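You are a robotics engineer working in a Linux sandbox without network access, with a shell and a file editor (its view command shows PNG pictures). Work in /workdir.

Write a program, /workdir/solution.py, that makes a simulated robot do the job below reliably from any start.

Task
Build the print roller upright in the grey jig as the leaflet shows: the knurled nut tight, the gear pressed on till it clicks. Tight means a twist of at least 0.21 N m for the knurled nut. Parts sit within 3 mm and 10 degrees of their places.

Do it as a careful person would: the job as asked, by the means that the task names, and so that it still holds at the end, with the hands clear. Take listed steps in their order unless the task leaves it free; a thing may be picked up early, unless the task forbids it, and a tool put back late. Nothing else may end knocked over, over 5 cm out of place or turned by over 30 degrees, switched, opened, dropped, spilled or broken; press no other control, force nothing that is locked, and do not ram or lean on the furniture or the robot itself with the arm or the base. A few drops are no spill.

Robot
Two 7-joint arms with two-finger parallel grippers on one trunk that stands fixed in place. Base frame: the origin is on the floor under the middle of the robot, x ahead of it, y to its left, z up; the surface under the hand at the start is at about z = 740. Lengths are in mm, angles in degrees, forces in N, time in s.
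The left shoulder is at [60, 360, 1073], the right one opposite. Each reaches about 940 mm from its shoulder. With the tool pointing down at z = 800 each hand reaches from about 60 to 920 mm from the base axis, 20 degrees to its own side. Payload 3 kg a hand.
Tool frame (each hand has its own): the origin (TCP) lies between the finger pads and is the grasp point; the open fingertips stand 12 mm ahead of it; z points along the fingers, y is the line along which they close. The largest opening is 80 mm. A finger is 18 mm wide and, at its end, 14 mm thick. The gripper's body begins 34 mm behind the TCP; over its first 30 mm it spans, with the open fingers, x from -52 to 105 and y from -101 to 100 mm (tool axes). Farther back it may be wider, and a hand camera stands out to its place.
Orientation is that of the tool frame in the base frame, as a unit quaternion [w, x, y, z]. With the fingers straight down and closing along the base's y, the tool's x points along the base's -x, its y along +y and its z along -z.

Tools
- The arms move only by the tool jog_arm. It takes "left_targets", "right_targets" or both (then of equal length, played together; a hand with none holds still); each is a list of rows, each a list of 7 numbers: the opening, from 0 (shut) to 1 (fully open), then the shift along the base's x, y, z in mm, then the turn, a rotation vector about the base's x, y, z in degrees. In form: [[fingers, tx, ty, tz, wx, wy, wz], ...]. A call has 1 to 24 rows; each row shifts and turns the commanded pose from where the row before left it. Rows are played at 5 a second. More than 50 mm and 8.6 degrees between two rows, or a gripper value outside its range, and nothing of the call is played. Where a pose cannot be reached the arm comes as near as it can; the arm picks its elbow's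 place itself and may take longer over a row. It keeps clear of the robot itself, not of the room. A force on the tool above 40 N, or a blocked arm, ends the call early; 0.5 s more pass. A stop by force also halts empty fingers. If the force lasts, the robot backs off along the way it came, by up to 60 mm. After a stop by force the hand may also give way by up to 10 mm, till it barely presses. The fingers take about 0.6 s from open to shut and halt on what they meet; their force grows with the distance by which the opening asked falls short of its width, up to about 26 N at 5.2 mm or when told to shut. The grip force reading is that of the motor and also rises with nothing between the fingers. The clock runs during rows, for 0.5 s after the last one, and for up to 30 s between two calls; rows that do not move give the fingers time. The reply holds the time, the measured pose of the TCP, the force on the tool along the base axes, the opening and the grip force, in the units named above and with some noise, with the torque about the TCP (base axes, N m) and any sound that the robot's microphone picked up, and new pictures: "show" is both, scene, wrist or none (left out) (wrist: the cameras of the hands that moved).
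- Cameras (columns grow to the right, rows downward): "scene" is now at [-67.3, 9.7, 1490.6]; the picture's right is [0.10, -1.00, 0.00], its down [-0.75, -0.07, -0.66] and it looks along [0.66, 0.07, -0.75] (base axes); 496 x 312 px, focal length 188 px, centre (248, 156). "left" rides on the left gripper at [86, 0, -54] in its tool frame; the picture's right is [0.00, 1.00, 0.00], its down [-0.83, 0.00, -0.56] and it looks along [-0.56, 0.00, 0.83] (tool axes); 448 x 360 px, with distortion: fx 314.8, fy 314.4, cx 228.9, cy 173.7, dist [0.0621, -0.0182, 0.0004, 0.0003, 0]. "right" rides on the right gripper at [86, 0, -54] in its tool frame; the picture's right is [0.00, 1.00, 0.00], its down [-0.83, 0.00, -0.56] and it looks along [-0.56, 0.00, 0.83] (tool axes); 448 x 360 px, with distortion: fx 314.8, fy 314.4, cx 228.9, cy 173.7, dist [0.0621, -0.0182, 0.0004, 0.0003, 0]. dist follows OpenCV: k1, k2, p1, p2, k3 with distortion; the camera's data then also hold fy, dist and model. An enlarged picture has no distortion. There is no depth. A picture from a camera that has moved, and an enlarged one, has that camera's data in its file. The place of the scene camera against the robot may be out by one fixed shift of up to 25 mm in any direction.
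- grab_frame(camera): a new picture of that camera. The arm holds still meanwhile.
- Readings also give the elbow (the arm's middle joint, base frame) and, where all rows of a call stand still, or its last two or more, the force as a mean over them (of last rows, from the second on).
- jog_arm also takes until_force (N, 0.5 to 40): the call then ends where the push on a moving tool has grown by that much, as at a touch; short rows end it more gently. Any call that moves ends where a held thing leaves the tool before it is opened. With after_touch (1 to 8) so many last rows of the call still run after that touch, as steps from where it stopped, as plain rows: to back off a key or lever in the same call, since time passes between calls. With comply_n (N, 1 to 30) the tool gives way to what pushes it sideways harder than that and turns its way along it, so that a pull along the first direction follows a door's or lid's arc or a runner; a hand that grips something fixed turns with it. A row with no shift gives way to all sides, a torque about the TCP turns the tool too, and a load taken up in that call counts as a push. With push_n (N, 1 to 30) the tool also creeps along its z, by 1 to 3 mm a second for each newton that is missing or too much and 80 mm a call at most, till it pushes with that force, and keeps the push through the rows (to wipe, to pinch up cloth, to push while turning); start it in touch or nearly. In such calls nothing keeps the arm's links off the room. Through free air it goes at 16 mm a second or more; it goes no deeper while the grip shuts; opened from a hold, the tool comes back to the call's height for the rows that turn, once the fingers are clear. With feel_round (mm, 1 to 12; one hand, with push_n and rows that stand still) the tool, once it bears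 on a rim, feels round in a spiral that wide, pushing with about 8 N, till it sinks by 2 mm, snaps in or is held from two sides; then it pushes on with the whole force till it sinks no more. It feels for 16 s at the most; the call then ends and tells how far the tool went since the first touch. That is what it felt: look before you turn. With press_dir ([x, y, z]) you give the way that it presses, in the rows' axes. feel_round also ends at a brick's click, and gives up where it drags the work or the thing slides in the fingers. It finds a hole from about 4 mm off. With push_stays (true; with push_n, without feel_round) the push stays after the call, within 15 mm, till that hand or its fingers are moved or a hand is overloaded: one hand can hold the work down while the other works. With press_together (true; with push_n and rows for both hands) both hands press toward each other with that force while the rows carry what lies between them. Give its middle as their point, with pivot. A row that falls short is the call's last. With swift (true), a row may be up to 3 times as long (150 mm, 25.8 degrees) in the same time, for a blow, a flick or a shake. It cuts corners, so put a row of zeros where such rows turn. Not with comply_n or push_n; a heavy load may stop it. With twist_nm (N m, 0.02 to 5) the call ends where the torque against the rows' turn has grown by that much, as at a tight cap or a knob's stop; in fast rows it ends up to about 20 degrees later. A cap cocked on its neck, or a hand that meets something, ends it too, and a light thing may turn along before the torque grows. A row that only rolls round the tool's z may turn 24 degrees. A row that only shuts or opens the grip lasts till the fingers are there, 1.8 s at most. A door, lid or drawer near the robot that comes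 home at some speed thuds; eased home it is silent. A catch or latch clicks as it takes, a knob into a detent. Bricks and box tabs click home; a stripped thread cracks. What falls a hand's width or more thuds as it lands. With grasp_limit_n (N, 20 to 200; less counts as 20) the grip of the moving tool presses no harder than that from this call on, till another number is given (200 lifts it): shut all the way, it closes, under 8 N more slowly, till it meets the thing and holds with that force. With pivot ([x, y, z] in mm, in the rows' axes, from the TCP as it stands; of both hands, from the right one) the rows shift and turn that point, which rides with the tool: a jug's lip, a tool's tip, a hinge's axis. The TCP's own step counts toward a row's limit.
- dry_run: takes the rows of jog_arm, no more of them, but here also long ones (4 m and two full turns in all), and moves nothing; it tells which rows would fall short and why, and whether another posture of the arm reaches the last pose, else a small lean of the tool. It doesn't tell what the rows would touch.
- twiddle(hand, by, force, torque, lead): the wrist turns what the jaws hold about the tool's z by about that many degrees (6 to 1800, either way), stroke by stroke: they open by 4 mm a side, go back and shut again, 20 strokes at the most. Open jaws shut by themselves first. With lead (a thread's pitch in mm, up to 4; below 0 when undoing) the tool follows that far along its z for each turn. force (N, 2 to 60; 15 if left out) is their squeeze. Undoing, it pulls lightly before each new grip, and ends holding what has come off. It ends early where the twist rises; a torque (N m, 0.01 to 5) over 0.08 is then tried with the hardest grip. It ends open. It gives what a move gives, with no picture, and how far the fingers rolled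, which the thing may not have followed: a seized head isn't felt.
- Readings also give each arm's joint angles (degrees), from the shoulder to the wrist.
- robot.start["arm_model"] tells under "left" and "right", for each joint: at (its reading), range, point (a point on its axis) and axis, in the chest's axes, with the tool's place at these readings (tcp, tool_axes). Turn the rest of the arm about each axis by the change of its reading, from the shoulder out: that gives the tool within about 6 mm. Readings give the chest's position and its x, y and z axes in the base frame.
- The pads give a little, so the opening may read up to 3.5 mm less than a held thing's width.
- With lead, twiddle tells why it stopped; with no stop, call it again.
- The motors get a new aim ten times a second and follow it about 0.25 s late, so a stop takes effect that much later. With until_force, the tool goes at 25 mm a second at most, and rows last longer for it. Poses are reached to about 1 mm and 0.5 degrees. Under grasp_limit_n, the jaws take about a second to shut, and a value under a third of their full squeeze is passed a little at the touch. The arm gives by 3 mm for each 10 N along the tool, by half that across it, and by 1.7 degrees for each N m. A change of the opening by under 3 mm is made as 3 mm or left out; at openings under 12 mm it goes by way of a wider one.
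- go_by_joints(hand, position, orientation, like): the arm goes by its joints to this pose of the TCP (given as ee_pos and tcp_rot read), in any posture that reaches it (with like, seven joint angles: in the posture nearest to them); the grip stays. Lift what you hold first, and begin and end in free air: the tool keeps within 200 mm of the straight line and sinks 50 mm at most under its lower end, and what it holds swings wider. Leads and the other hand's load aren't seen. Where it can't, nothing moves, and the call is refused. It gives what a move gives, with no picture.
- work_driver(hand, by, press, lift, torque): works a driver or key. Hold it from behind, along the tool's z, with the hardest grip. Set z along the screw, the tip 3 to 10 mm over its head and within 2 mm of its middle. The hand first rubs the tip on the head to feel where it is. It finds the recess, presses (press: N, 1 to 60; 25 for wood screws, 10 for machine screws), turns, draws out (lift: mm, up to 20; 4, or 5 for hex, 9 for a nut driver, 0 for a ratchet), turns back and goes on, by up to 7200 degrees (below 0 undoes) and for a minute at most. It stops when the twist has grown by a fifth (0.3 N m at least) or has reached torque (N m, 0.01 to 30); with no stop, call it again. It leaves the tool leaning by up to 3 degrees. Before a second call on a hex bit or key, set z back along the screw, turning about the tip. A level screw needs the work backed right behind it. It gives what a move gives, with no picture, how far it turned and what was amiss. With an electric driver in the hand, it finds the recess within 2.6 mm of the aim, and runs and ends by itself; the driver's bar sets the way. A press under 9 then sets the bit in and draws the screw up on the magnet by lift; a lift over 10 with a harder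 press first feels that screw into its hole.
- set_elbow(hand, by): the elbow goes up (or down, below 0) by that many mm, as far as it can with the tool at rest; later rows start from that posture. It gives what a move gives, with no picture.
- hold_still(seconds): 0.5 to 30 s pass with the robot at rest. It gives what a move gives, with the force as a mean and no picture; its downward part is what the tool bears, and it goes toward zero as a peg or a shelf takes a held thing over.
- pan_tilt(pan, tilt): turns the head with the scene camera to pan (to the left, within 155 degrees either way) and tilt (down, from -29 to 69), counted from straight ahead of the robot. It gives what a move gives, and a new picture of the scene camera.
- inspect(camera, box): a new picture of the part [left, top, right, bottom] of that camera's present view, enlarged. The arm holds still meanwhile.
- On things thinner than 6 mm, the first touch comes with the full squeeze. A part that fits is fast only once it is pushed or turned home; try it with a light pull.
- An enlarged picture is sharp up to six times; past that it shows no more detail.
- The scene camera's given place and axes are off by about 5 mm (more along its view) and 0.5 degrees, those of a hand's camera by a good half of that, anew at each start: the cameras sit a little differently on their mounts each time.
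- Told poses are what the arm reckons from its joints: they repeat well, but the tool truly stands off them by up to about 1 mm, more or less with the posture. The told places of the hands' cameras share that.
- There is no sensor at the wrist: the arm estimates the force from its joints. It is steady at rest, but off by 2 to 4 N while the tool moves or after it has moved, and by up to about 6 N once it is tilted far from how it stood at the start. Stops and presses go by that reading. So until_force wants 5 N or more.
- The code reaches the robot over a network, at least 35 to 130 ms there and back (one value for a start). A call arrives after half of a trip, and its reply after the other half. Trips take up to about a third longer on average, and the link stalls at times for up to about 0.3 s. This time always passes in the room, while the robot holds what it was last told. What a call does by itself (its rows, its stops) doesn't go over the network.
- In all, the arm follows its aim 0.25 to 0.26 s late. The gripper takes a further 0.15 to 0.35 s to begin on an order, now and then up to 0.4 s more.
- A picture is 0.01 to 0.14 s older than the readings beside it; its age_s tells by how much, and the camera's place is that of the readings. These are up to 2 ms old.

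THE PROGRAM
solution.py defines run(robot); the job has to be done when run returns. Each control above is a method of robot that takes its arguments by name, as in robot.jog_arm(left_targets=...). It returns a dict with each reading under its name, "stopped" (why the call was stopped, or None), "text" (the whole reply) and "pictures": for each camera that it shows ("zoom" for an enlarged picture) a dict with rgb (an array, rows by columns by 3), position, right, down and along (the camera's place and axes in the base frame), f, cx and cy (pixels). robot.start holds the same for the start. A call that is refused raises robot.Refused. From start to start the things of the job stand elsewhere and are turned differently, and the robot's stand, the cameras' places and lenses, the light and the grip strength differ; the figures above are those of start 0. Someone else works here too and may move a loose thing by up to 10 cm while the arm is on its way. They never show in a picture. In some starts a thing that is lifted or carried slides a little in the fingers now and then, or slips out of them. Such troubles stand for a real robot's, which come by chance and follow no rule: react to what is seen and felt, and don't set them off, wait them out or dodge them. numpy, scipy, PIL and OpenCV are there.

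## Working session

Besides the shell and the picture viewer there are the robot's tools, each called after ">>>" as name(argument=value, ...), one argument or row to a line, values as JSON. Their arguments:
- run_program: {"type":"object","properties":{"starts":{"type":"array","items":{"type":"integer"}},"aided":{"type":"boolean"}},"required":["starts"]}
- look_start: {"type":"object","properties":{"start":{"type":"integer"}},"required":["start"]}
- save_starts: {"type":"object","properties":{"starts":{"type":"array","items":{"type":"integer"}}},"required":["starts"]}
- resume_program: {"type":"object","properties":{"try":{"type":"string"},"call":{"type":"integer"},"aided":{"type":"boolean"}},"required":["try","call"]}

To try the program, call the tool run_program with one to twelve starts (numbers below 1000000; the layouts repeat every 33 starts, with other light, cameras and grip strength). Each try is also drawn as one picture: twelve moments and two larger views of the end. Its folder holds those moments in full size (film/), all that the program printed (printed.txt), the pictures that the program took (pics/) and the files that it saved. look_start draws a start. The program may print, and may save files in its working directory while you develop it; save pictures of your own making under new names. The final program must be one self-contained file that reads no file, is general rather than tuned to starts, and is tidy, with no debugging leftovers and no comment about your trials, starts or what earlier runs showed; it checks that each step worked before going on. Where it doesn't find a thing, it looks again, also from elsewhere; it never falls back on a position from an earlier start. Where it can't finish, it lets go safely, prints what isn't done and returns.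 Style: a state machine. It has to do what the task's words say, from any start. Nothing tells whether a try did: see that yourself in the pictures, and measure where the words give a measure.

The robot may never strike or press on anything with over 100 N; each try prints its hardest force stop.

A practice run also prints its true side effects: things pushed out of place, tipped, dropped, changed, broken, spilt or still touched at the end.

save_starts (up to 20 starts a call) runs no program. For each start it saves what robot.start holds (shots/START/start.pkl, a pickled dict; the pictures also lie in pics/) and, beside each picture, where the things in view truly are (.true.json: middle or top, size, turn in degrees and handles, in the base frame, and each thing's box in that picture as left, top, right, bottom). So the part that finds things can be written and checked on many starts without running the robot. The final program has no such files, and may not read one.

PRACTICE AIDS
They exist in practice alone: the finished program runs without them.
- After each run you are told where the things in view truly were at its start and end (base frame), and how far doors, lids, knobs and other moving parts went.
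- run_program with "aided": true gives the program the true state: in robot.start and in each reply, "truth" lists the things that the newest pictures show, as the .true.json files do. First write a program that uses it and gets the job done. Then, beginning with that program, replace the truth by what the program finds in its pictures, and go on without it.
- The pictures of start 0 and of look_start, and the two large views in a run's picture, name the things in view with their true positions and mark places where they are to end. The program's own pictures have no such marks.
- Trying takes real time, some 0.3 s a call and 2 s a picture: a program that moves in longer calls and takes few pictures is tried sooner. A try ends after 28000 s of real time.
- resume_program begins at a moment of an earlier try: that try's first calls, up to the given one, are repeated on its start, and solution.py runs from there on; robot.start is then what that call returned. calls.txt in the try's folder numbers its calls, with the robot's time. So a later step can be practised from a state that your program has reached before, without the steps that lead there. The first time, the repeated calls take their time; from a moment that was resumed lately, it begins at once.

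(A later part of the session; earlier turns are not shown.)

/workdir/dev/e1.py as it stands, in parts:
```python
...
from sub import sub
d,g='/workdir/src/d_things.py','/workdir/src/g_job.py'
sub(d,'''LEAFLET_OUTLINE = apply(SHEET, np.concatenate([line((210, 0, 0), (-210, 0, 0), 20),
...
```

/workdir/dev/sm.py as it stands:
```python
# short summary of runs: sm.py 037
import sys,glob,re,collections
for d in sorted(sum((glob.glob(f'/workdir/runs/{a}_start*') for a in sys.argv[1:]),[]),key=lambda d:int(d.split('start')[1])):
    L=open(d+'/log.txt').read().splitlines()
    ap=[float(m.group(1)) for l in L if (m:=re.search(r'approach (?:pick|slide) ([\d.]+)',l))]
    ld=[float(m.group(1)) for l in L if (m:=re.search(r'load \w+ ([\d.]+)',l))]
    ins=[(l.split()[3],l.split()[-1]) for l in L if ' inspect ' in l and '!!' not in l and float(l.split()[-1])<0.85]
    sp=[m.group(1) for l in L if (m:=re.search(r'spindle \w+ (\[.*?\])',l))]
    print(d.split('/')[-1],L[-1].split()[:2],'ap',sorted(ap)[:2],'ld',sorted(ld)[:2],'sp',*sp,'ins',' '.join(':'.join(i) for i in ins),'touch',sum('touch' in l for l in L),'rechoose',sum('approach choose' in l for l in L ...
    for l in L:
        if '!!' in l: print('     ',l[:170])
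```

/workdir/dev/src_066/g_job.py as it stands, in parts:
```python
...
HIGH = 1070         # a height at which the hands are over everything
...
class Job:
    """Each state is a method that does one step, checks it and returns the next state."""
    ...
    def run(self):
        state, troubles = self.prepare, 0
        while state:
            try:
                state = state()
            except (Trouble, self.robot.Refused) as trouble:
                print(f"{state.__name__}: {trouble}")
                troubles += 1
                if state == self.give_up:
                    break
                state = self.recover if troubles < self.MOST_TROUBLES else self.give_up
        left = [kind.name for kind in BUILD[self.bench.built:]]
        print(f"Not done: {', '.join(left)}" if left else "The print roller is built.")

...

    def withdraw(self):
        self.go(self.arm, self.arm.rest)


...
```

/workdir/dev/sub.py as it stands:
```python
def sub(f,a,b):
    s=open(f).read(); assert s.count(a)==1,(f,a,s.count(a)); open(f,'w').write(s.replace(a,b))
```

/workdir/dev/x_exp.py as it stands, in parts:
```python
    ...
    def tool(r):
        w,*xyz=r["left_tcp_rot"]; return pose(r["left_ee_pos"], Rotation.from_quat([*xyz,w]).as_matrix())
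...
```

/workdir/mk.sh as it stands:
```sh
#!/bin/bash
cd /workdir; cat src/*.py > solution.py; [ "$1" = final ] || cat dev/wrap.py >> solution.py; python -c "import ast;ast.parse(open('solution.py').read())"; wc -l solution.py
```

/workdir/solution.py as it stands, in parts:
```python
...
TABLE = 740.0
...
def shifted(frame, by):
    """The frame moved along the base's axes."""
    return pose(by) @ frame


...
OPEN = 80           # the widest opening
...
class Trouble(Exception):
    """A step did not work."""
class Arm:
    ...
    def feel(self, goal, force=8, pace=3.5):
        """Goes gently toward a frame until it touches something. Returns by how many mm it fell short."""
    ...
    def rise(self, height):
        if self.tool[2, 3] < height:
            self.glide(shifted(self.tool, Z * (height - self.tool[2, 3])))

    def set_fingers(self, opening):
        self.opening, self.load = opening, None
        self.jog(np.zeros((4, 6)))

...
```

View /workdir/runs/066_start200/film.png

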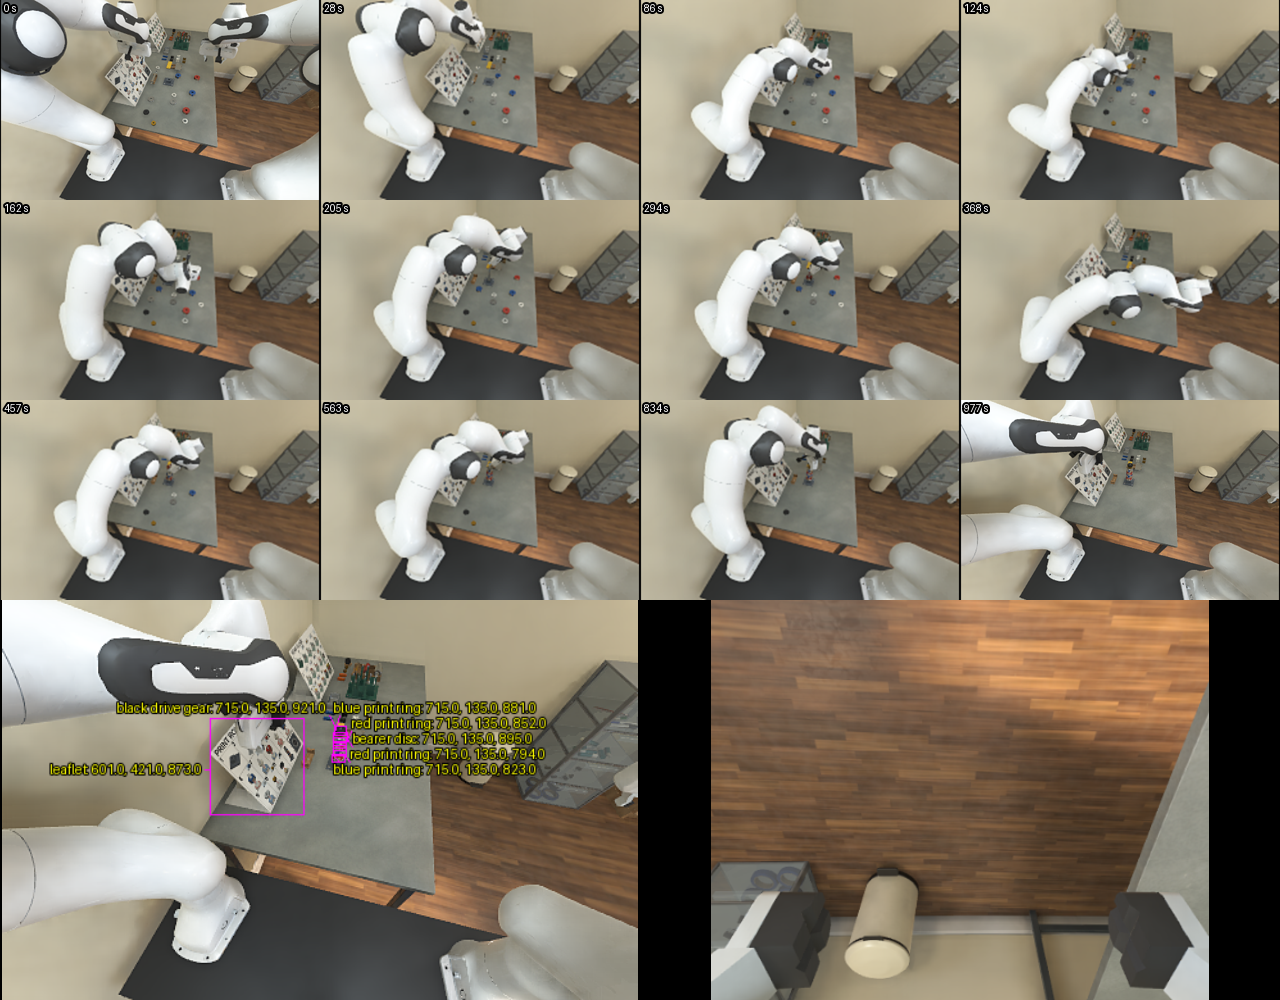

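>>> run_program(
  starts=[540,541,542,543,544,545,546,547,548,549,550,551],
)

```text
start 540: the program ran to its end; ended at 1018 s after 398 calls; force stops 0; side effects: none; picture: runs/067_start540/film.png
truly, at the start (base frame, mm): square spindle middle [763.0, 270.0, 769.0], turned 0.0 degrees; bearer disc middle [649.0, 128.0, 744.0], turned 57.0 degrees; red print ring middle [584.0, 272.0, 750.0], turned 169.0 degrees; white spacer middle [463.0, 53.0, 744.0], turned -32.0 degrees; blue print ring middle [424.0, -49.0, 750.0], turned 174.0 degrees; white spacer middle [562.0, 177.0, 744.0], turned -121.0 degrees; red print ring middle [861.0, 194.0, 750.0], turned 168.0 degrees; white spacer middle [815.0, -54.0, 744.0], turned 90.0 degrees; blue print ring middle [822.0, 28.0, 750.0], turned 152.0 degrees; bearer disc middle [404.0, 192.0, 744.0], turned -27.0 degrees; knurled nut middle [716.0, 10.0, 746.0], turned -126.0 degrees; black drive gear middle [391.0, 76.0, 745.0], turned 174.0 degrees; leaflet middle [853.0, 411.0, 873.0], turned 3.0 degrees; feed table middle [987.0, 83.0, 757.0], turned 0.0 degrees; yellow delivery plate middle [987.0, 175.0, 758.0], turned 0.0 degrees
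truly, at the end (base frame, mm): square spindle middle [765.0, 135.0, 840.0], turned 1.0 degrees; bearer disc middle [765.0, 135.0, 895.0], turned -94.0 degrees; red print ring middle [765.0, 135.0, 852.0], turned -1.0 degrees; blue print ring middle [765.0, 135.0, 823.0], turned 179.0 degrees; red print ring middle [765.0, 134.0, 794.0], turned 180.0 degrees; blue print ring middle [765.0, 135.0, 881.0], turned 177.0 degrees; bearer disc middle [765.0, 135.0, 780.0], turned 1.0 degrees; knurled nut middle [765.0, 135.0, 905.0], turned 22.0 degrees; black drive gear middle [765.0, 135.0, 921.0], turned -20.0 degrees
approach: the red ring isn't where it was
The print roller is built.

start 541: the program ran to its end; ended at 1050 s after 420 calls; force stops 0; side effects: none; picture: runs/067_start541/film.png
truly, at the start (base frame, mm): square spindle middle [763.0, 270.0, 769.0], turned 0.0 degrees; bearer disc middle [441.0, 42.0, 744.0], turned -28.0 degrees; red print ring middle [852.0, -73.0, 750.0], turned -101.0 degrees; white spacer middle [513.0, 314.0, 744.0], turned -117.0 degrees; blue print ring middle [492.0, 142.0, 750.0], turned -174.0 degrees; white spacer middle [686.0, 80.0, 744.0], turned 26.0 degrees; red print ring middle [843.0, 59.0, 750.0], turned -122.0 degrees; white spacer middle [907.0, 155.0, 744.0], turned 89.0 degrees; blue print ring middle [606.0, 152.0, 750.0], turned 51.0 degrees; bearer disc middle [390.0, 183.0, 744.0], turned 163.0 degrees; knurled nut middle [424.0, 316.0, 746.0], turned -50.0 degrees; black drive gear middle [569.0, 235.0, 745.0], turned 1.0 degrees; leaflet middle [778.0, 432.0, 873.0], turned 0.0 degrees
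truly, at the end (base frame, mm): square spindle middle [765.0, 135.0, 840.0], turned 2.0 degrees; bearer disc middle [765.0, 135.0, 895.0], turned -3.0 degrees; red print ring middle [765.0, 135.0, 852.0], turned -92.0 degrees; blue print ring middle [765.0, 135.0, 823.0], turned 180.0 degrees; red print ring middle [765.0, 135.0, 794.0], turned 90.0 degrees; blue print ring middle [765.0, 135.0, 881.0], turned -92.0 degrees; bearer disc middle [766.0, 135.0, 780.0], turned -179.0 degrees; knurled nut middle [765.0, 135.0, 905.0], turned 60.0 degrees; black drive gear middle [765.0, 135.0, 921.0], turned -164.0 degrees
pick: the fingers closed to 0 mm, not on the red ring
The print roller is built.

start 542: the program ran to its end; ended at 879 s after 375 calls; force stops 0; side effects: none; picture: runs/067_start542/film.png
truly, at the start (base frame, mm): square spindle middle [763.0, 320.0, 769.0], turned 0.0 degrees; bearer disc middle [423.0, -19.0, 744.0], turned -2.0 degrees; red print ring middle [785.0, -26.0, 750.0], turned 40.0 degrees; white spacer middle [320.0, 224.0, 744.0], turned 147.0 degrees; blue print ring middle [563.0, 8.0, 750.0], turned 22.0 degrees; white spacer middle [632.0, 331.0, 744.0], turned 173.0 degrees; red print ring middle [737.0, 80.0, 750.0], turned -133.0 degrees; white spacer middle [858.0, 124.0, 744.0], turned -70.0 degrees; blue print ring middle [648.0, 85.0, 750.0], turned 44.0 degrees; bearer disc middle [437.0, 211.0, 744.0], turned -10.0 degrees; knurled nut middle [845.0, 277.0, 746.0], turned 179.0 degrees; black drive gear middle [434.0, 335.0, 745.0], turned -85.0 degrees; leaflet middle [765.0, 479.0, 873.0], turned 0.0 degrees
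truly, at the end (base frame, mm): square spindle middle [765.0, 185.0, 840.0], turned 0.0 degrees; bearer disc middle [766.0, 186.0, 780.0], turned 0.0 degrees; red print ring middle [765.0, 185.0, 852.0], turned 89.0 degrees; blue print ring middle [765.0, 185.0, 823.0], turned 1.0 degrees; red print ring middle [765.0, 185.0, 794.0], turned -90.0 degrees; blue print ring middle [765.0, 185.0, 881.0], turned 87.0 degrees; bearer disc middle [765.0, 185.0, 895.0], turned -4.0 degrees; knurled nut middle [765.0, 185.0, 905.0], turned 154.0 degrees; black drive gear middle [765.0, 185.0, 921.0], turned 52.0 degrees
The print roller is built.

start 543: the program ran to its end; ended at 972 s after 401 calls; force stops 0; side effects: none; picture: runs/067_start543/film.png
truly, at the start (base frame, mm): square spindle middle [763.0, 270.0, 769.0], turned 0.0 degrees; bearer disc middle [562.0, -166.0, 744.0], turned 179.0 degrees; red print ring middle [524.0, 186.0, 750.0], turned 149.0 degrees; white spacer middle [618.0, 277.0, 744.0], turned -155.0 degrees; blue print ring middle [401.0, 360.0, 750.0], turned -164.0 degrees; white spacer middle [618.0, 64.0, 744.0], turned -114.0 degrees; red print ring middle [855.0, 72.0, 750.0], turned -110.0 degrees; white spacer middle [707.0, -93.0, 744.0], turned 22.0 degrees; blue print ring middle [633.0, 197.0, 750.0], turned 180.0 degrees; bearer disc middle [504.0, 63.0, 744.0], turned -52.0 degrees; knurled nut middle [733.0, 9.0, 746.0], turned 108.0 degrees; black drive gear middle [383.0, 159.0, 745.0], turned 57.0 degrees; leaflet middle [778.0, 430.0, 873.0], turned 1.0 degrees
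truly, at the end (base frame, mm): square spindle middle [765.0, 135.0, 840.0], turned 1.0 degrees; bearer disc middle [765.0, 135.0, 780.0], turned -178.0 degrees; red print ring middle [765.0, 135.0, 852.0], turned 179.0 degrees; blue print ring middle [765.0, 135.0, 881.0], turned -2.0 degrees; red print ring middle [765.0, 135.0, 794.0], turned -88.0 degrees; blue print ring middle [765.0, 135.0, 823.0], turned -179.0 degrees; bearer disc middle [765.0, 135.0, 895.0], turned 177.0 degrees; knurled nut middle [765.0, 135.0, 905.0], turned -89.0 degrees; black drive gear middle [765.0, 135.0, 921.0], turned -110.0 degrees
approach: the red ring isn't where it was
mount: the bearer disc slipped out of the fingers
mount: the gear slipped out of the fingers
The print roller is built.

start 544: the program ran to its end; ended at 882 s after 376 calls; force stops 0; side effects: none; picture: runs/067_start544/film.png
truly, at the start (base frame, mm): square spindle middle [713.0, 370.0, 769.0], turned 0.0 degrees; bearer disc middle [466.0, 207.0, 744.0], turned 131.0 degrees; red print ring middle [553.0, 296.0, 750.0], turned -82.0 degrees; white spacer middle [399.0, 391.0, 744.0], turned -131.0 degrees; blue print ring middle [395.0, 24.0, 750.0], turned -12.0 degrees; white spacer middle [758.0, 138.0, 744.0], turned 80.0 degrees; red print ring middle [816.0, 219.0, 750.0], turned 104.0 degrees; white spacer middle [589.0, 219.0, 744.0], turned 169.0 degrees; blue print ring middle [565.0, 77.0, 750.0], turned 79.0 degrees; bearer disc middle [315.0, 248.0, 744.0], turned 3.0 degrees; knurled nut middle [818.0, 289.0, 746.0], turned -173.0 degrees; black drive gear middle [686.0, 89.0, 745.0], turned -106.0 degrees; leaflet middle [680.0, 520.0, 873.0],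 turned 1.0 degrees
truly, at the end (base frame, mm): square spindle middle [715.0, 235.0, 840.0], turned 0.0 degrees; bearer disc middle [715.0, 235.0, 895.0], turned 87.0 degrees; red print ring middle [715.0, 235.0, 794.0], turned -90.0 degrees; blue print ring middle [715.0, 235.0, 881.0], turned -3.0 degrees; red print ring middle [715.0, 235.0, 852.0], turned 178.0 degrees; blue print ring middle [715.0, 235.0, 823.0], turned 89.0 degrees; bearer disc middle [715.0, 235.0, 780.0], turned 0.0 degrees; knurled nut middle [715.0, 235.0, 905.0], turned -114.0 degrees; black drive gear middle [715.0, 235.0, 921.0], turned -128.0 degrees
The print roller is built.

start 545: the program ran to its end; ended at 865 s after 364 calls; force stops 0; side effects: none; picture: runs/067_start545/film.png
truly, at the start (base frame, mm): square spindle middle [713.0, 270.0, 769.0], turned 0.0 degrees; bearer disc middle [309.0, 154.0, 744.0], turned 54.0 degrees; red print ring middle [537.0, -148.0, 750.0], turned 89.0 degrees; white spacer middle [391.0, 137.0, 744.0], turned 61.0 degrees; blue print ring middle [626.0, 58.0, 750.0], turned 86.0 degrees; white spacer middle [495.0, 240.0, 744.0], turned -145.0 degrees; red print ring middle [590.0, 154.0, 750.0], turned 155.0 degrees; white spacer middle [705.0, -45.0, 744.0], turned -163.0 degrees; blue print ring middle [812.0, 48.0, 750.0], turned -27.0 degrees; bearer disc middle [445.0, 347.0, 744.0], turned -87.0 degrees; knurled nut middle [557.0, 39.0, 746.0], turned -33.0 degrees; black drive gear middle [390.0, -86.0, 745.0], turned 59.0 degrees; leaflet middle [729.0, 426.0, 873.0], turned -1.0 degrees
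truly, at the end (base frame, mm): square spindle middle [715.0, 135.0, 840.0], turned 1.0 degrees; bearer disc middle [715.0, 135.0, 895.0], turned -3.0 degrees; red print ring middle [715.0, 135.0, 852.0], turned 178.0 degrees; blue print ring middle [715.0, 135.0, 881.0], turned 87.0 degrees; red print ring middle [716.0, 134.0, 794.0], turned -179.0 degrees; blue print ring middle [715.0, 135.0, 823.0], turned -1.0 degrees; bearer disc middle [715.0, 134.0, 780.0], turned -90.0 degrees; knurled nut middle [715.0, 135.0, 905.0], turned -60.0 degrees; black drive gear middle [715.0, 135.0, 921.0], turned -20.0 degrees
set_aside: the blue ring slipped out of the fingers
The print roller is built.

start 546: the program ran to its end; ended at 912 s after 390 calls; force stops 0; side effects: none; picture: runs/067_start546/film.png
truly, at the start (base frame, mm): square spindle middle [713.0, 320.0, 769.0], turned 0.0 degrees; bearer disc middle [556.0, -68.0, 744.0], turned -173.0 degrees; red print ring middle [397.0, 127.0, 750.0], turned 62.0 degrees; white spacer middle [570.0, 275.0, 744.0], turned -178.0 degrees; blue print ring middle [621.0, 122.0, 750.0], turned -140.0 degrees; white spacer middle [629.0, 217.0, 744.0], turned 12.0 degrees; red print ring middle [638.0, -14.0, 750.0], turned -105.0 degrees; white spacer middle [814.0, 182.0, 744.0], turned -93.0 degrees; blue print ring middle [845.0, 49.0, 750.0], turned -74.0 degrees; bearer disc middle [499.0, 70.0, 744.0], turned 60.0 degrees; knurled nut middle [449.0, 238.0, 746.0], turned 100.0 degrees; black drive gear middle [290.0, -19.0, 745.0], turned -17.0 degrees; leaflet middle [667.0, 472.0, 873.0], turned 0.0 degrees
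truly, at the end (base frame, mm): square spindle middle [715.0, 185.0, 840.0], turned 1.0 degrees; bearer disc middle [715.0, 184.0, 780.0], turned -179.0 degrees; red print ring middle [715.0, 184.0, 852.0], turned 89.0 degrees; blue print ring middle [715.0, 185.0, 823.0], turned -90.0 degrees; red print ring middle [715.0, 185.0, 794.0], turned -89.0 degrees; blue print ring middle [715.0, 185.0, 881.0], turned -2.0 degrees; bearer disc middle [715.0, 185.0, 895.0], turned 88.0 degrees; knurled nut middle [715.0, 185.0, 905.0], turned -131.0 degrees; black drive gear middle [715.0, 185.0, 921.0], turned -56.0 degrees; leaflet middle [667.0, 472.0, 873.0], turned 0.0 degrees
pick: the fingers don't get down beside the knurled nut
approach: the knurled nut isn't where it was
The print roller is built.

start 547: the program ran to its end; ended at 1052 s after 440 calls; force stops 0; side effects: none; picture: runs/067_start547/film.png
truly, at the start (base frame, mm): square spindle middle [813.0, 420.0, 769.0], turned 0.0 degrees; bearer disc middle [626.0, 340.0, 744.0], turned -98.0 degrees; red print ring middle [437.0, 211.0, 750.0], turned 38.0 degrees; white spacer middle [380.0, 324.0, 744.0], turned -114.0 degrees; blue print ring middle [923.0, 196.0, 750.0], turned 99.0 degrees; white spacer middle [541.0, 318.0, 744.0], turned 119.0 degrees; red print ring middle [761.0, 356.0, 750.0], turned -145.0 degrees; white spacer middle [940.0, 371.0, 744.0], turned -34.0 degrees; blue print ring middle [707.0, 271.0, 750.0], turned -172.0 degrees; bearer disc middle [660.0, 178.0, 744.0], turned 20.0 degrees; knurled nut middle [724.0, 88.0, 746.0], turned -119.0 degrees; black drive gear middle [535.0, 528.0, 745.0], turned 172.0 degrees
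truly, at the end (base frame, mm): square spindle middle [815.0, 285.0, 840.0], turned 0.0 degrees; bearer disc middle [815.0, 284.0, 895.0], turned -93.0 degrees; red print ring middle [815.0, 285.0, 794.0], turned 1.0 degrees; blue print ring middle [815.0, 285.0, 823.0], turned 180.0 degrees; red print ring middle [815.0, 285.0, 852.0], turned 179.0 degrees; blue print ring middle [815.0, 284.0, 881.0], turned -92.0 degrees; bearer disc middle [815.0, 285.0, 780.0], turned 1.0 degrees; knurled nut middle [815.0, 285.0, 905.0], turned -139.0 degrees; black drive gear middle [815.0, 285.0, 921.0], turned 106.0 degrees
pick: the blue ring slipped out of the fingers
The print roller is built.

start 548: the program ran to its end; ended at 814 s after 345 calls; force stops 0; side effects: none; picture: runs/067_start548/film.png
truly, at the start (base frame, mm): square spindle middle [713.0, 370.0, 769.0], turned 0.0 degrees; bearer disc middle [506.0, 103.0, 744.0], turned 117.0 degrees; red print ring middle [447.0, 425.0, 750.0], turned -178.0 degrees; white spacer middle [585.0, 392.0, 744.0], turned 177.0 degrees; blue print ring middle [322.0, 240.0, 750.0], turned -99.0 degrees; white spacer middle [391.0, 120.0, 744.0], turned 102.0 degrees; red print ring middle [637.0, 18.0, 750.0], turned 74.0 degrees; white spacer middle [607.0, 168.0, 744.0], turned 129.0 degrees; blue print ring middle [773.0, 35.0, 750.0], turned 105.0 degrees; bearer disc middle [417.0, 267.0, 744.0], turned -11.0 degrees; knurled nut middle [432.0, 179.0, 746.0], turned 178.0 degrees; black drive gear middle [311.0, 130.0, 745.0], turned -151.0 degrees; leaflet middle [715.0, 529.0, 873.0], turned 0.0 degrees
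truly, at the end (base frame, mm): square spindle middle [715.0, 235.0, 840.0], turned 1.0 degrees; bearer disc middle [715.0, 235.0, 780.0], turned 90.0 degrees; red print ring middle [715.0, 235.0, 852.0], turned 178.0 degrees; blue print ring middle [715.0, 235.0, 823.0], turned -91.0 degrees; red print ring middle [714.0, 234.0, 794.0], turned 90.0 degrees; blue print ring middle [715.0, 235.0, 881.0], turned 178.0 degrees; bearer disc middle [715.0, 235.0, 895.0], turned -93.0 degrees; knurled nut middle [715.0, 235.0, 905.0], turned -61.0 degrees; black drive gear middle [715.0, 235.0, 921.0], turned 34.0 degrees
The print roller is built.

start 549: the program ran to its end; ended at 900 s after 387 calls; force stops 0; side effects: none; picture: runs/067_start549/film.png
truly, at the start (base frame, mm): square spindle middle [713.0, 370.0, 769.0], turned 0.0 degrees; bearer disc middle [588.0, 299.0, 744.0], turned -51.0 degrees; red print ring middle [401.0, 299.0, 750.0], turned 173.0 degrees; white spacer middle [590.0, -16.0, 744.0], turned 19.0 degrees; blue print ring middle [429.0, 170.0, 750.0], turned 28.0 degrees; white spacer middle [598.0, 125.0, 744.0], turned 6.0 degrees; red print ring middle [811.0, 106.0, 750.0], turned -170.0 degrees; white spacer middle [873.0, 348.0, 744.0], turned -116.0 degrees; blue print ring middle [735.0, 16.0, 750.0], turned 68.0 degrees; bearer disc middle [485.0, 295.0, 744.0], turned -123.0 degrees; knurled nut middle [535.0, 194.0, 746.0], turned 78.0 degrees; black drive gear middle [325.0, 180.0, 745.0], turned 159.0 degrees; leaflet middle [715.0, 529.0, 873.0], turned 0.0 degrees
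truly, at the end (base frame, mm): square spindle middle [715.0, 235.0, 840.0], turned 0.0 degrees; bearer disc middle [715.0, 235.0, 780.0], turned 0.0 degrees; red print ring middle [715.0, 235.0, 794.0], turned -180.0 degrees; blue print ring middle [715.0, 234.0, 823.0], turned 0.0 degrees; red print ring middle [715.0, 235.0, 852.0], turned -180.0 degrees; blue print ring middle [715.0, 235.0, 881.0], turned 89.0 degrees; bearer disc middle [715.0, 235.0, 895.0], turned -90.0 degrees; knurled nut middle [715.0, 235.0, 905.0], turned 70.0 degrees; black drive gear middle [715.0, 235.0, 921.0], turned -37.0 degrees
The print roller is built.

start 550: the program ran to its end; ended at 926 s after 394 calls; force stops 0; side effects: none; picture: runs/067_start550/film.png
truly, at the start (base frame, mm): square spindle middle [713.0, 270.0, 769.0], turned 0.0 degrees; bearer disc middle [479.0, 42.0, 744.0], turned -70.0 degrees; red print ring middle [355.0, 161.0, 750.0], turned -60.0 degrees; white spacer middle [353.0, 47.0, 744.0], turned -134.0 degrees; blue print ring middle [273.0, 187.0, 750.0], turned -174.0 degrees; white spacer middle [478.0, 291.0, 744.0], turned 178.0 degrees; red print ring middle [835.0, 134.0, 750.0], turned -168.0 degrees; white spacer middle [801.0, 51.0, 744.0], turned 28.0 degrees; blue print ring middle [721.0, -21.0, 750.0], turned 170.0 degrees; bearer disc middle [570.0, 209.0, 744.0], turned 163.0 degrees; knurled nut middle [585.0, 22.0, 746.0], turned -77.0 degrees; black drive gear middle [375.0, 338.0, 745.0], turned -173.0 degrees; leaflet middle [782.0, 410.0, 873.0], turned 2.0 degrees
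truly, at the end (base frame, mm): square spindle middle [715.0, 135.0, 840.0], turned 1.0 degrees; bearer disc middle [715.0, 136.0, 780.0], turned -90.0 degrees; red print ring middle [715.0, 135.0, 794.0], turned -89.0 degrees; blue print ring middle [715.0, 135.0, 823.0], turned -180.0 degrees; red print ring middle [715.0, 135.0, 852.0], turned -91.0 degrees; blue print ring middle [715.0, 136.0, 881.0], turned -92.0 degrees; bearer disc middle [715.0, 135.0, 895.0], turned 177.0 degrees; knurled nut middle [715.0, 135.0, 905.0], turned -90.0 degrees; black drive gear middle [715.0, 135.0, 921.0], turned -20.0 degrees
mount: the bearer disc slipped out of the fingers
pick: the fingers closed to 0 mm, not on the white spacer
The print roller is built.

start 551: the program ran to its end; ended at 856 s after 357 calls; force stops 0; side effects: none; picture: runs/067_start551/film.png
truly, at the start (base frame, mm): square spindle middle [713.0, 320.0, 769.0], turned 0.0 degrees; bearer disc middle [484.0, 415.0, 744.0], turned 108.0 degrees; red print ring middle [560.0, 117.0, 750.0], turned -103.0 degrees; white spacer middle [529.0, 236.0, 744.0], turned 42.0 degrees; blue print ring middle [459.0, 33.0, 750.0], turned -1.0 degrees; white spacer middle [327.0, 197.0, 744.0], turned -55.0 degrees; red print ring middle [719.0, 29.0, 750.0], turned -135.0 degrees; white spacer middle [827.0, 263.0, 744.0], turned -31.0 degrees; blue print ring middle [613.0, -32.0, 750.0], turned 74.0 degrees; bearer disc middle [639.0, 239.0, 744.0], turned 160.0 degrees; knurled nut middle [404.0, 227.0, 746.0], turned -119.0 degrees; black drive gear middle [305.0, 16.0, 745.0], turned -114.0 degrees; leaflet middle [775.0, 455.0, 873.0], turned 2.0 degrees
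truly, at the end (base frame, mm): square spindle middle [715.0, 185.0, 840.0], turned 2.0 degrees; bearer disc middle [715.0, 185.0, 895.0], turned 180.0 degrees; red print ring middle [715.0, 185.0, 794.0], turned -88.0 degrees; blue print ring middle [715.0, 185.0, 823.0], turned 1.0 degrees; red print ring middle [715.0, 185.0, 852.0], turned -90.0 degrees; blue print ring middle [715.0, 185.0, 881.0], turned 90.0 degrees; bearer disc middle [715.0, 185.0, 780.0], turned -88.0 degrees; knurled nut middle [715.0, 185.0, 905.0], turned 25.0 degrees; black drive gear middle [715.0, 185.0, 921.0], turned -127.0 degrees
The print roller is built.
```

```bash
cd /workdir; python dev/sm.py 067 | grep -v refused | cut -c1-220 | uniq | head -50; ls runs/067_start545; grep -h "read_print" runs/067_start545/log.txt runs/067_start547/log.txt | grep fern | cut -c1-160; cat runs/06[67]_*/log.txt | grep -o "fern [-0-9. ]*" | awk '{print $2-$3, $2, $3}' | sort -n | head -12
```

```text
067_start540 ['395', '1018s'] ap [0.89, 0.9] ld [0.81, 0.84] sp [0.95, 0.85] ins 1:0.83 touch 1 rechoose 0 tw 7 6 heard ['snap']
      116 289s !! approach the red ring isn't where it was
067_start541 ['418', '1050s'] ap [0.87, 0.91] ld [0.82, 0.84] sp [0.93, 0.75] ins 1:0.77 touch 1 rechoose 0 tw 7 6 heard ['snap']
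      114 282s !! grip the fingers closed to 0 mm, not on the red ring
067_start542 ['375', '879s'] ap [0.92, 0.93] ld [0.78, 0.81] sp [0.97, 0.81] ins 10:0.75 touch 2 rechoose 0 tw 7 5 heard ['snap']
067_start543 ['400', '972s'] ap [0.9, 0.9] ld [0.71, 0.84] sp [0.85, 0.77] ins  touch 1 rechoose 0 tw 7 6 heard ['thud', 'thud', 'snap']
      96 234s !! approach the red ring isn't where it was
      266 545s !! travel the bearer disc slipped out of the fingers
      366 902s !! travel the gear slipped out of the fingers
067_start544 ['376', '882s'] ap [0.9, 0.94] ld [0.81, 0.82] sp [0.86, 0.59] ins 1:0.81 touch 3 rechoose 0 tw 7 6 heard ['snap']
067_start545 ['364', '865s'] ap [0.85, 0.91] ld [0.82, 0.83] sp [0.99, 0.8] ins 1:0.77 touch 1 rechoose 0 tw 7 6 heard ['snap']
      46 117s !! feel the blue ring slipped out of the fingers
067_start546 ['390', '912s'] ap [0.87, 0.93] ld [0.83, 0.84] sp [0.93, 0.7] ins 1:0.81 touch 4 rechoose 0 tw 7 6 heard ['snap']
      293 576s !! approach the knurled nut isn't where it was
067_start547 ['440', '1052s'] ap [0.8, 0.9] ld [0.8, 0.82] sp [0.86, 0.85] ins 1:0.81 touch 1 rechoose 0 tw 7 6 heard ['snap']
067_start548 ['345', '814s'] ap [0.84, 0.89] ld [0.83, 0.85] sp [0.91, 0.82] ins 1:0.77 touch 1 rechoose 0 tw 7 6 heard ['snap']
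067_start549 ['387', '900s'] ap [0.9, 0.91] ld [0.84, 0.86] sp [0.99, 0.81] ins  touch 2 rechoose 0 tw 7 6 heard ['snap']
067_start550 ['394', '926s'] ap [0.82, 0.89] ld [0.83, 0.83] sp [0.93, 0.82] ins  touch 2 rechoose 0 tw 7 6 heard ['thud', 'snap']
      174 375s !! grip the fingers closed to 0 mm, not on the white spacer
067_start551 ['357', '856s'] ap [0.91, 0.93] ld [0.78, 0.83] sp [0.97, 0.79] ins 1:0.81 touch 1 rechoose 0 tw 7 6 heard ['snap']
calls.txt
film
film.png
log.txt
pics
printed.txt
solution.py
views.pkl
36 91s    fallen read_print blue ring 0.86 flat 0 [810.6  51.8 752.1] az-26.4 up[-0.7 -0.4 57.3] fern 0.67 0.44 
97 218s    fallen read_print red ring 0.94 flat 1.0 [588.8 156.7 751.5] az-24.9 up[ 0.3 -1.4 57.3] fern 0.74 0.49 
142 303s    fallen read_print blue ring 0.87 flat 1.0 [609.4 -32.  751.1] az-23.2 up[-0.1  0.1 57.3] fern 0.66 0.42 
186 382s    fallen read_print red ring 0.87 flat 1.0 [ 537.  -145.2  751.6] az-1.3 up[ 0.2 -0.2 57.3] fern 0.74 0.47 
229 456s    fallen read_print blue ring 0.84 flat 1.0 [625.3  60.8 751.1] az-2.8 up[ 0.1 -0.  57.3] fern 0.70 0.43 
35 101s    fallen read_print blue ring 0.93 flat 0 [922.9 198.7 750.4] az8.8 up[ 0.6 -0.7 57.3] fern 0.70 0.44 
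118 315s    fallen read_print red ring 0.86 flat 1.0 [438.9 214.3 751.8] az38.1 up[ 0.4  0.5 57.3] fern 0.77 0.47 
162 398s    fallen read_print blue ring 0.97 flat 1.0 [603.4  47.4 750.5] az8.5 up[-0.5 -1.  57.3] fern 0.73 0.45 
178 426s    fallen read_print blue ring 0.85 flat 0.96 [607.1  50.2 751. ] az8.3 up[-0.1 -0.1 57.3] fern 0.72 0.47 
221 505s    fallen read_print red ring 0.90 flat 1.0 [760.1 358.6 750.2] az35.2 up[ 0.   0.2 57.3] fern 0.68 0.43 
238 537s    fallen read_print red ring 0.91 flat 1.0 [601.6 195.6 751.4] az126.3 up[-0.4 -1.5 57.3] fern 0.74 0.47 
282 613s    fallen read_print blue ring 0.86 flat 1.0 [707.1 274.4 750.3] az7.5 up[-0.1 -0.  57.3] fern 0.65 0.43 
301 647s    fallen read_print blue ring 0.91 flat 0.99 [701.8 221.6 750.5] az28.4 up[-0.7 -0.8 57.3] fern 0.69 0.46 
-0.19 0.21 0.40
-0.13 0.03 0.16
-0.12 -0.02 0.10
-0.12 -0.06 0.06
-0.12 -0.07 0.05
-0.11 -0.01 0.10
-0.08 -0.06 0.02
0.19 0.66 0.47
0.21 0.62 0.41
0.21 0.65 0.44
0.22 0.65 0.43
0.22 0.70 0.48
```

```bash
cd /workdir && grep -H -A1 -E "fern (-0|0\.[0-4])" runs/06[67]_*/log.txt | cut -c1-200; grep -h -B3 -A12 "slipped" runs/067_start545/log.txt | cut -c1-200
```

```text
runs/066_start390/log.txt:106 225s    fallen read_print red ring 0.89 flat 1.0 [314.7 402.9 752.3] az-0.9 up[-4.4  0.  57.1] fern 0.03 0.16 true [316.0, 403.0, 750.0] yaw -1.0 tilt 0
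runs/066_start390/log.txt-107 227s     travel left 2 [339.6 394.5 949.8] [ -2 -17   0 155  -8  71 -11] [0 0 0 0 0 0 0] 0.1
runs/066_start390/log.txt:109 229s    fallen read_print red ring 0.84 flat 1.0 [314.7 402.1 751.4] az-1.0 up[-2.6  1.8 57.2] fern -0.06 0.02 true [316.0, 403.0, 750.0] yaw -1.0 tilt 0
runs/066_start390/log.txt-111 235s     travel left 3 [458.7 441.1 950.5] [  -5   -7   -6  144    0   54 -176] [ 2  0 -1  0  0  0  0] 0.3
--
runs/067_start540/log.txt:52 136s    fallen read_print red ring 0.85 flat 0.99 [860.5 192.9 751.5] az-12.3 up[ 2.8  1.4 57.2] fern -0.01 0.10 
runs/067_start540/log.txt-53 141s     travel left 2 [731.2 266.4 949.7] [  0  25   8 106   1  37 -24] [0 0 0 0 0 0 0] 0.2
--
runs/067_start541/log.txt:212 481s    fallen read_print red ring 0.87 flat 1.0 [853.1 -72.6 751.5] az-11.2 up[ 1.7 -1.8 57.2] fern -0.07 0.05 
runs/067_start541/log.txt-213 484s     travel left 2 [829.2 -67.6 950. ] [  27   61    3   50  -16   40 -155] [ 0  0  1  0 -1  0  0] 0.1
runs/067_start541/log.txt:215 485s    fallen read_print red ring 0.88 flat 1.0 [853.1 -72.9 751.5] az-11.1 up[ 3.  -0.1 57.2] fern -0.06 0.06 
runs/067_start541/log.txt-216 489s     travel left 2 [814.6  70.  949.6] [ 13  55  11  53   0  64 -56] [ 0  0 -1  0  1  0  0] 0.1
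--
runs/067_start546/log.txt:48 127s    fallen read_print blue ring 0.94 flat 1.0 [845.4  49.7 752.6] az16.3 up[ 5.7  1.  57. ] fern 0.21 0.40 
runs/067_start546/log.txt-49 132s     travel left 2 [806.5 195.8 950.1] [  1  44  13  73   1  58 -65] [0 0 0 0 0 0 0] 0.2
--
runs/067_start548/log.txt:162 320s    fallen read_print red ring 0.85 flat 1.0 [447.3 425.  751.9] az1.8 up[-2.9  3.  57.2] fern -0.02 0.10 
runs/067_start548/log.txt-163 325s     travel left 2 [ 391.5  219.8 1009.6] [ -1 -31  29 155   3  53  97] [0 0 0 0 0 0 0] 0.1
43 110s     grip 50.9 [-1.7 -0.1  5.8]
45 114s     travel left 2 [599.7 -55.6 826.9] [  35   38    3  104  -24   27 -121] [-1  0  1  0 -1  0  1] 0.2
46 117s     jog_arm {'until_force': 8} {'stopped': 'stopped in row 10 (left hand): the held thing left the tool'} [600.5, -55.8, 792.9] [0.3, -1.0, 0.5] [0.25, 0.0, 0.26]
46 117s !! feel the blue ring slipped out of the fingers
48 120s choose 0 seek ('blue ring', 'left', 'set aside', -6.3, '[811.7  48.3 756.4] az0.0 up[ 14.8  -0.  -55.3]') 11 0.0
49 122s     travel left 2 [ 561.4  -55.5 1070.5] [  24    8   18  115  -43   38 -106] [0 0 0 0 0 0 0] 0.1
51 124s choose 0 approach ('spindle', 'left', 'mount', -9.8, '[713.4 269.6 771. ] az0.4 up[ -0.1  12.4 -55.9]') 12 2.2
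52 129s     travel left 2 [712.8 269.4 840.9] [  10   37    0   99  -17   46 -157] [0 0 0 0 0 0 0] 0.1
56 135s   approach pick 0.95 [713.1 269.5 769. ] az0.0 up[ 0.   0.  57.3] 
57 138s     feel 0.3 [713.2 269.2 770.8]
58 140s     grip 13.9 [-0.  -0.1  2. ]
61 149s     travel left 3 [712.8 134.3 880.9] [  39   37  -14  117 -148   63   -5] [0 0 0 0 0 0 0] 0.3
62 151s     travel right 2 [714.3 -44.9 999.5] [  5  32  19  89  16  51 -77] [0 0 0 0 0 0 0] 0.1
65 156s     travel right 2 [ 379.1 -559.9 1100.3] [-30 -32  -1 145   0  66 -31] [ 1  0 -1  0  0  0  0] 0.1
65 156s   spindle True [0.99, 0.8] [0.1 0.  1.9] [-3.  -0.1  0.6] [713.4 134.4 877.9] az-132.5 up[-57.3  -0.3  -0.2] 
67 160s     feel 0.8 [714.7 135.1 843.4]
```

```bash
cd /workdir && ls dev/*.png | head -30; ls runs | head -12; ls runs/001*/pics runs/002*/pics 2>/dev/null | grep -v json | head -40
```

```text
dev/a.png
dev/b.png
dev/leaf0.png
dev/m0.png
dev/m1.png
dev/m2.png
002_start1
004_start0
005_start0
006_start0
007_start0
008_start0
009_start0
010_start0
011_start0
012_start0
013_start20
014_start0
runs/002_start1/pics:
000_left.png
000_right.png
000_scene.png
```

View /workdir/dev/leaf0.png

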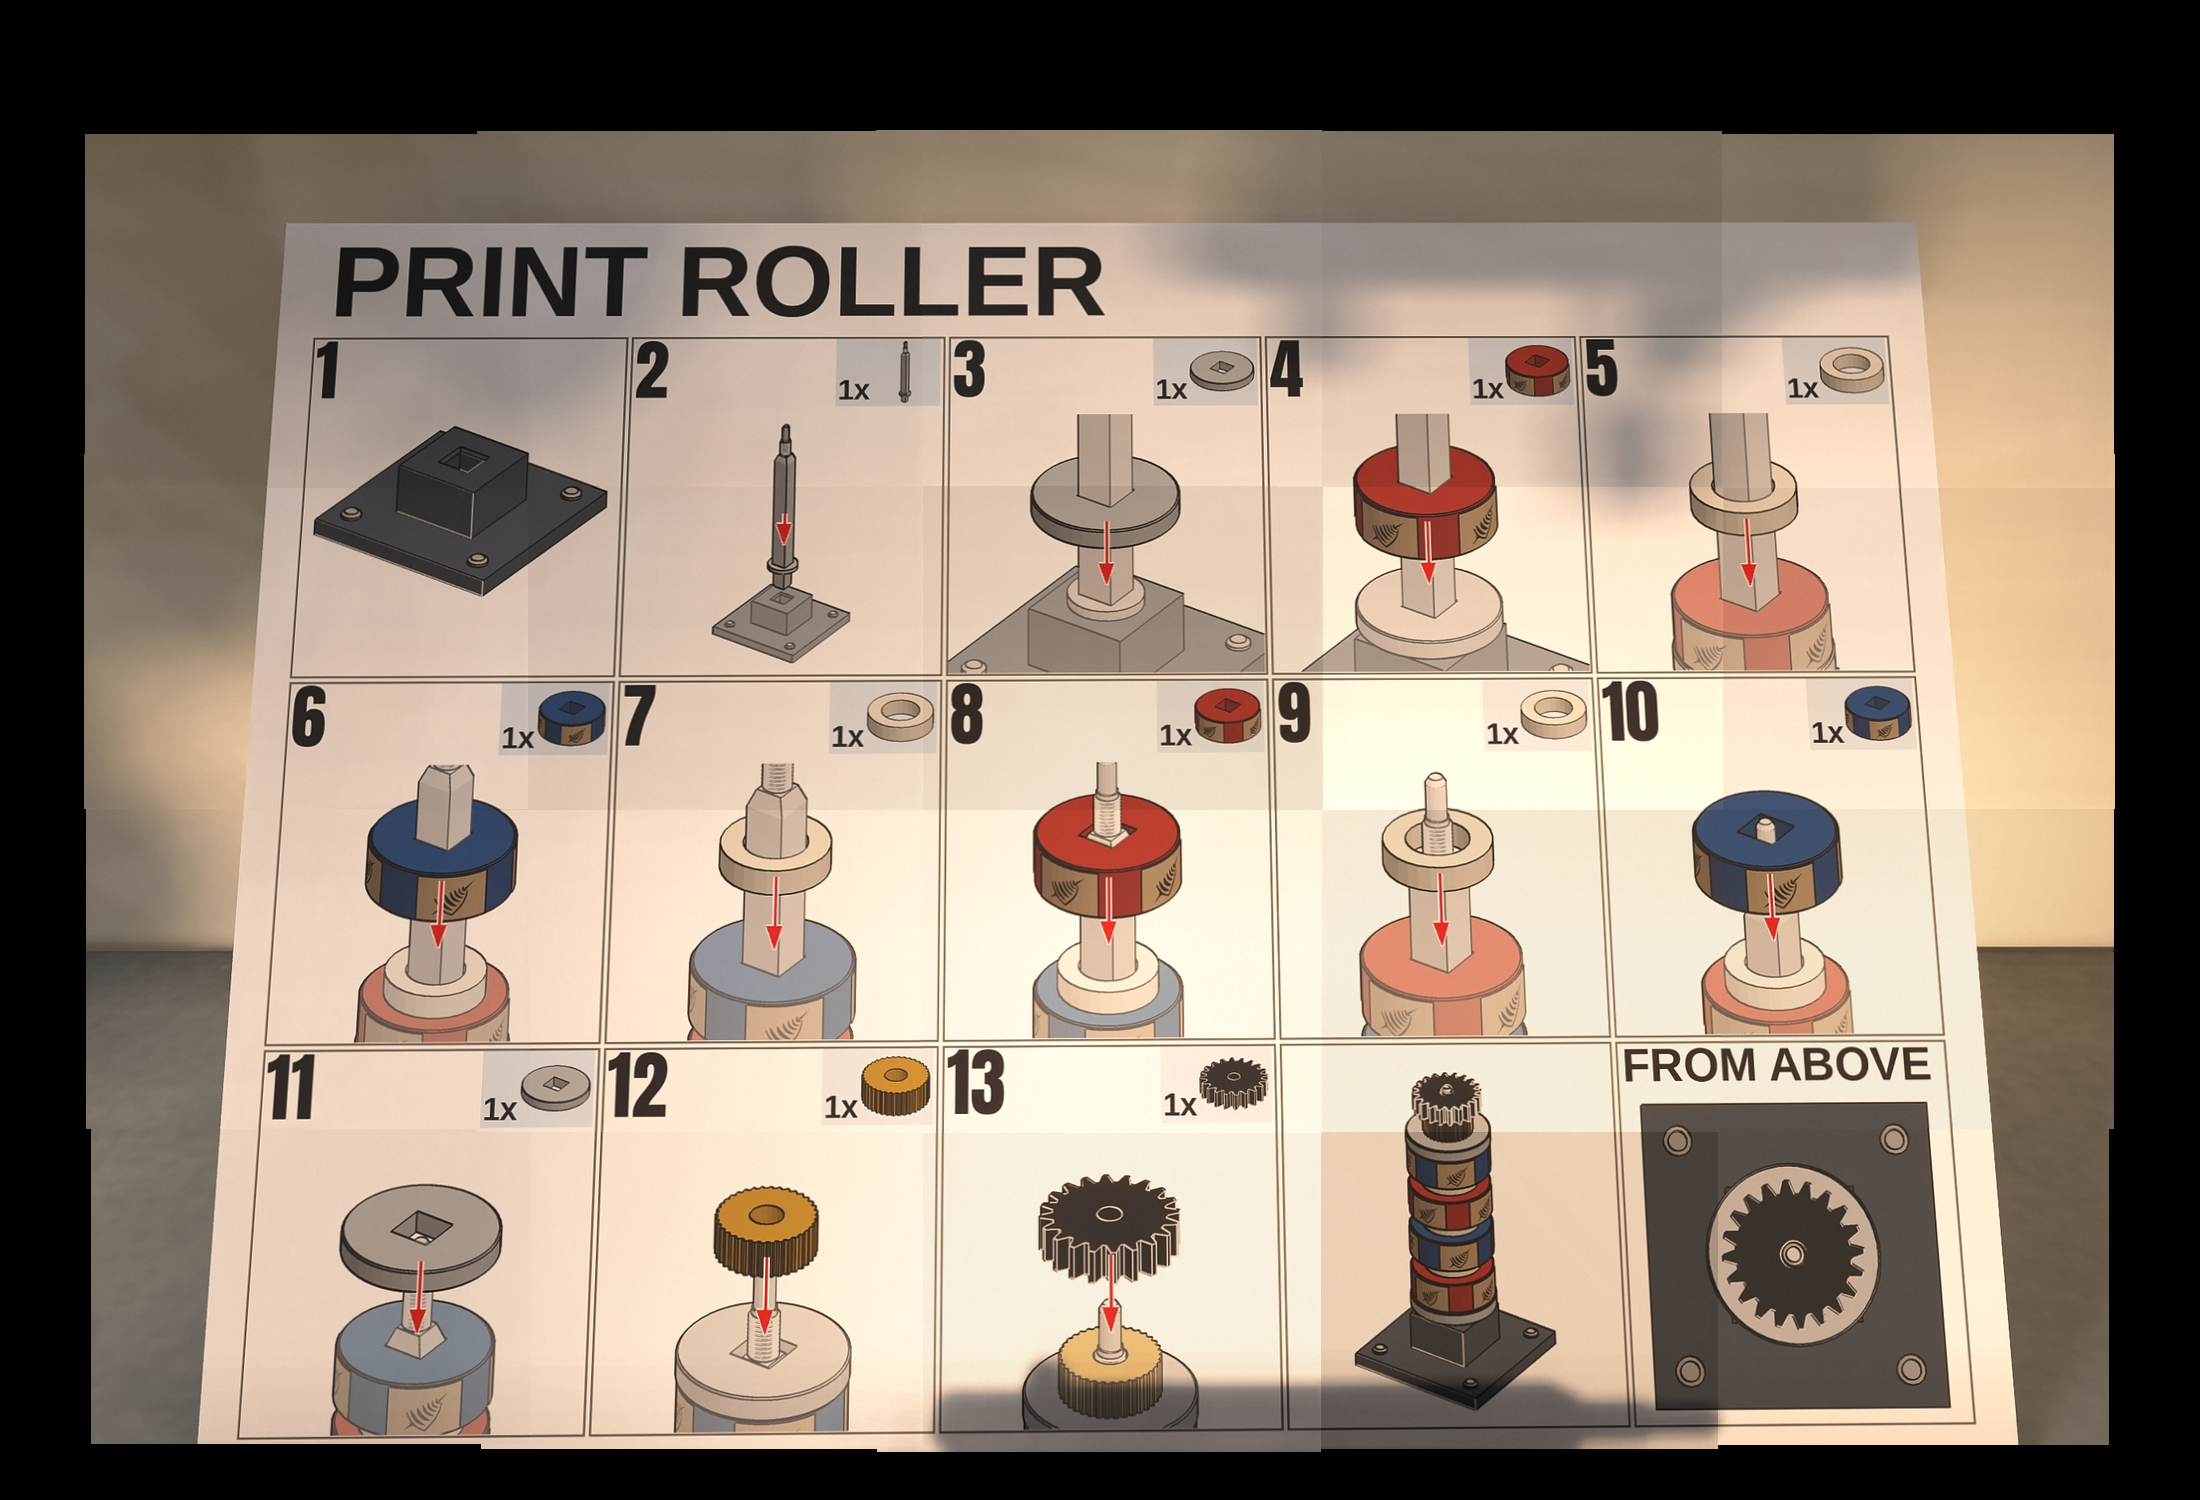

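```bash
cd /workdir && python - <<'E'
import sys; sys.path.insert(0,'dev')
from sub import sub
sub('src/g_job.py','''                if state == self.give_up:
                    break
                state = self.recover if troubles < self.MOST_TROUBLES else self.give_up
''','''                way_out = self.recover if troubles < self.MOST_TROUBLES else self.give_up
                state = {self.give_up: self.let_go, self.let_go: None}.get(state, way_out)
''')
sub('src/g_job.py','''    def withdraw(self):
''','''    def let_go(self):
        """Where no way can be planned: lowers what is held until it rests, opens the fingers and goes straight up."""
        arm = self.arm
        if arm.load:
            arm.feel(shifted(arm.tool, Z * (TABLE - arm.tool[2, 3])))
        arm.set_fingers(OPEN)
        arm.rise(HIGH)

    def withdraw(self):
''')
E
awk 'length>120' src/*.py; ./mk.sh; cat >> solution.py <<'E'
def _no_place(self): raise Trouble("staged: no free place")
Job.free_place=_no_place; Job.MOST_TROUBLES=2
E
```

```text
1507 solution.py
```

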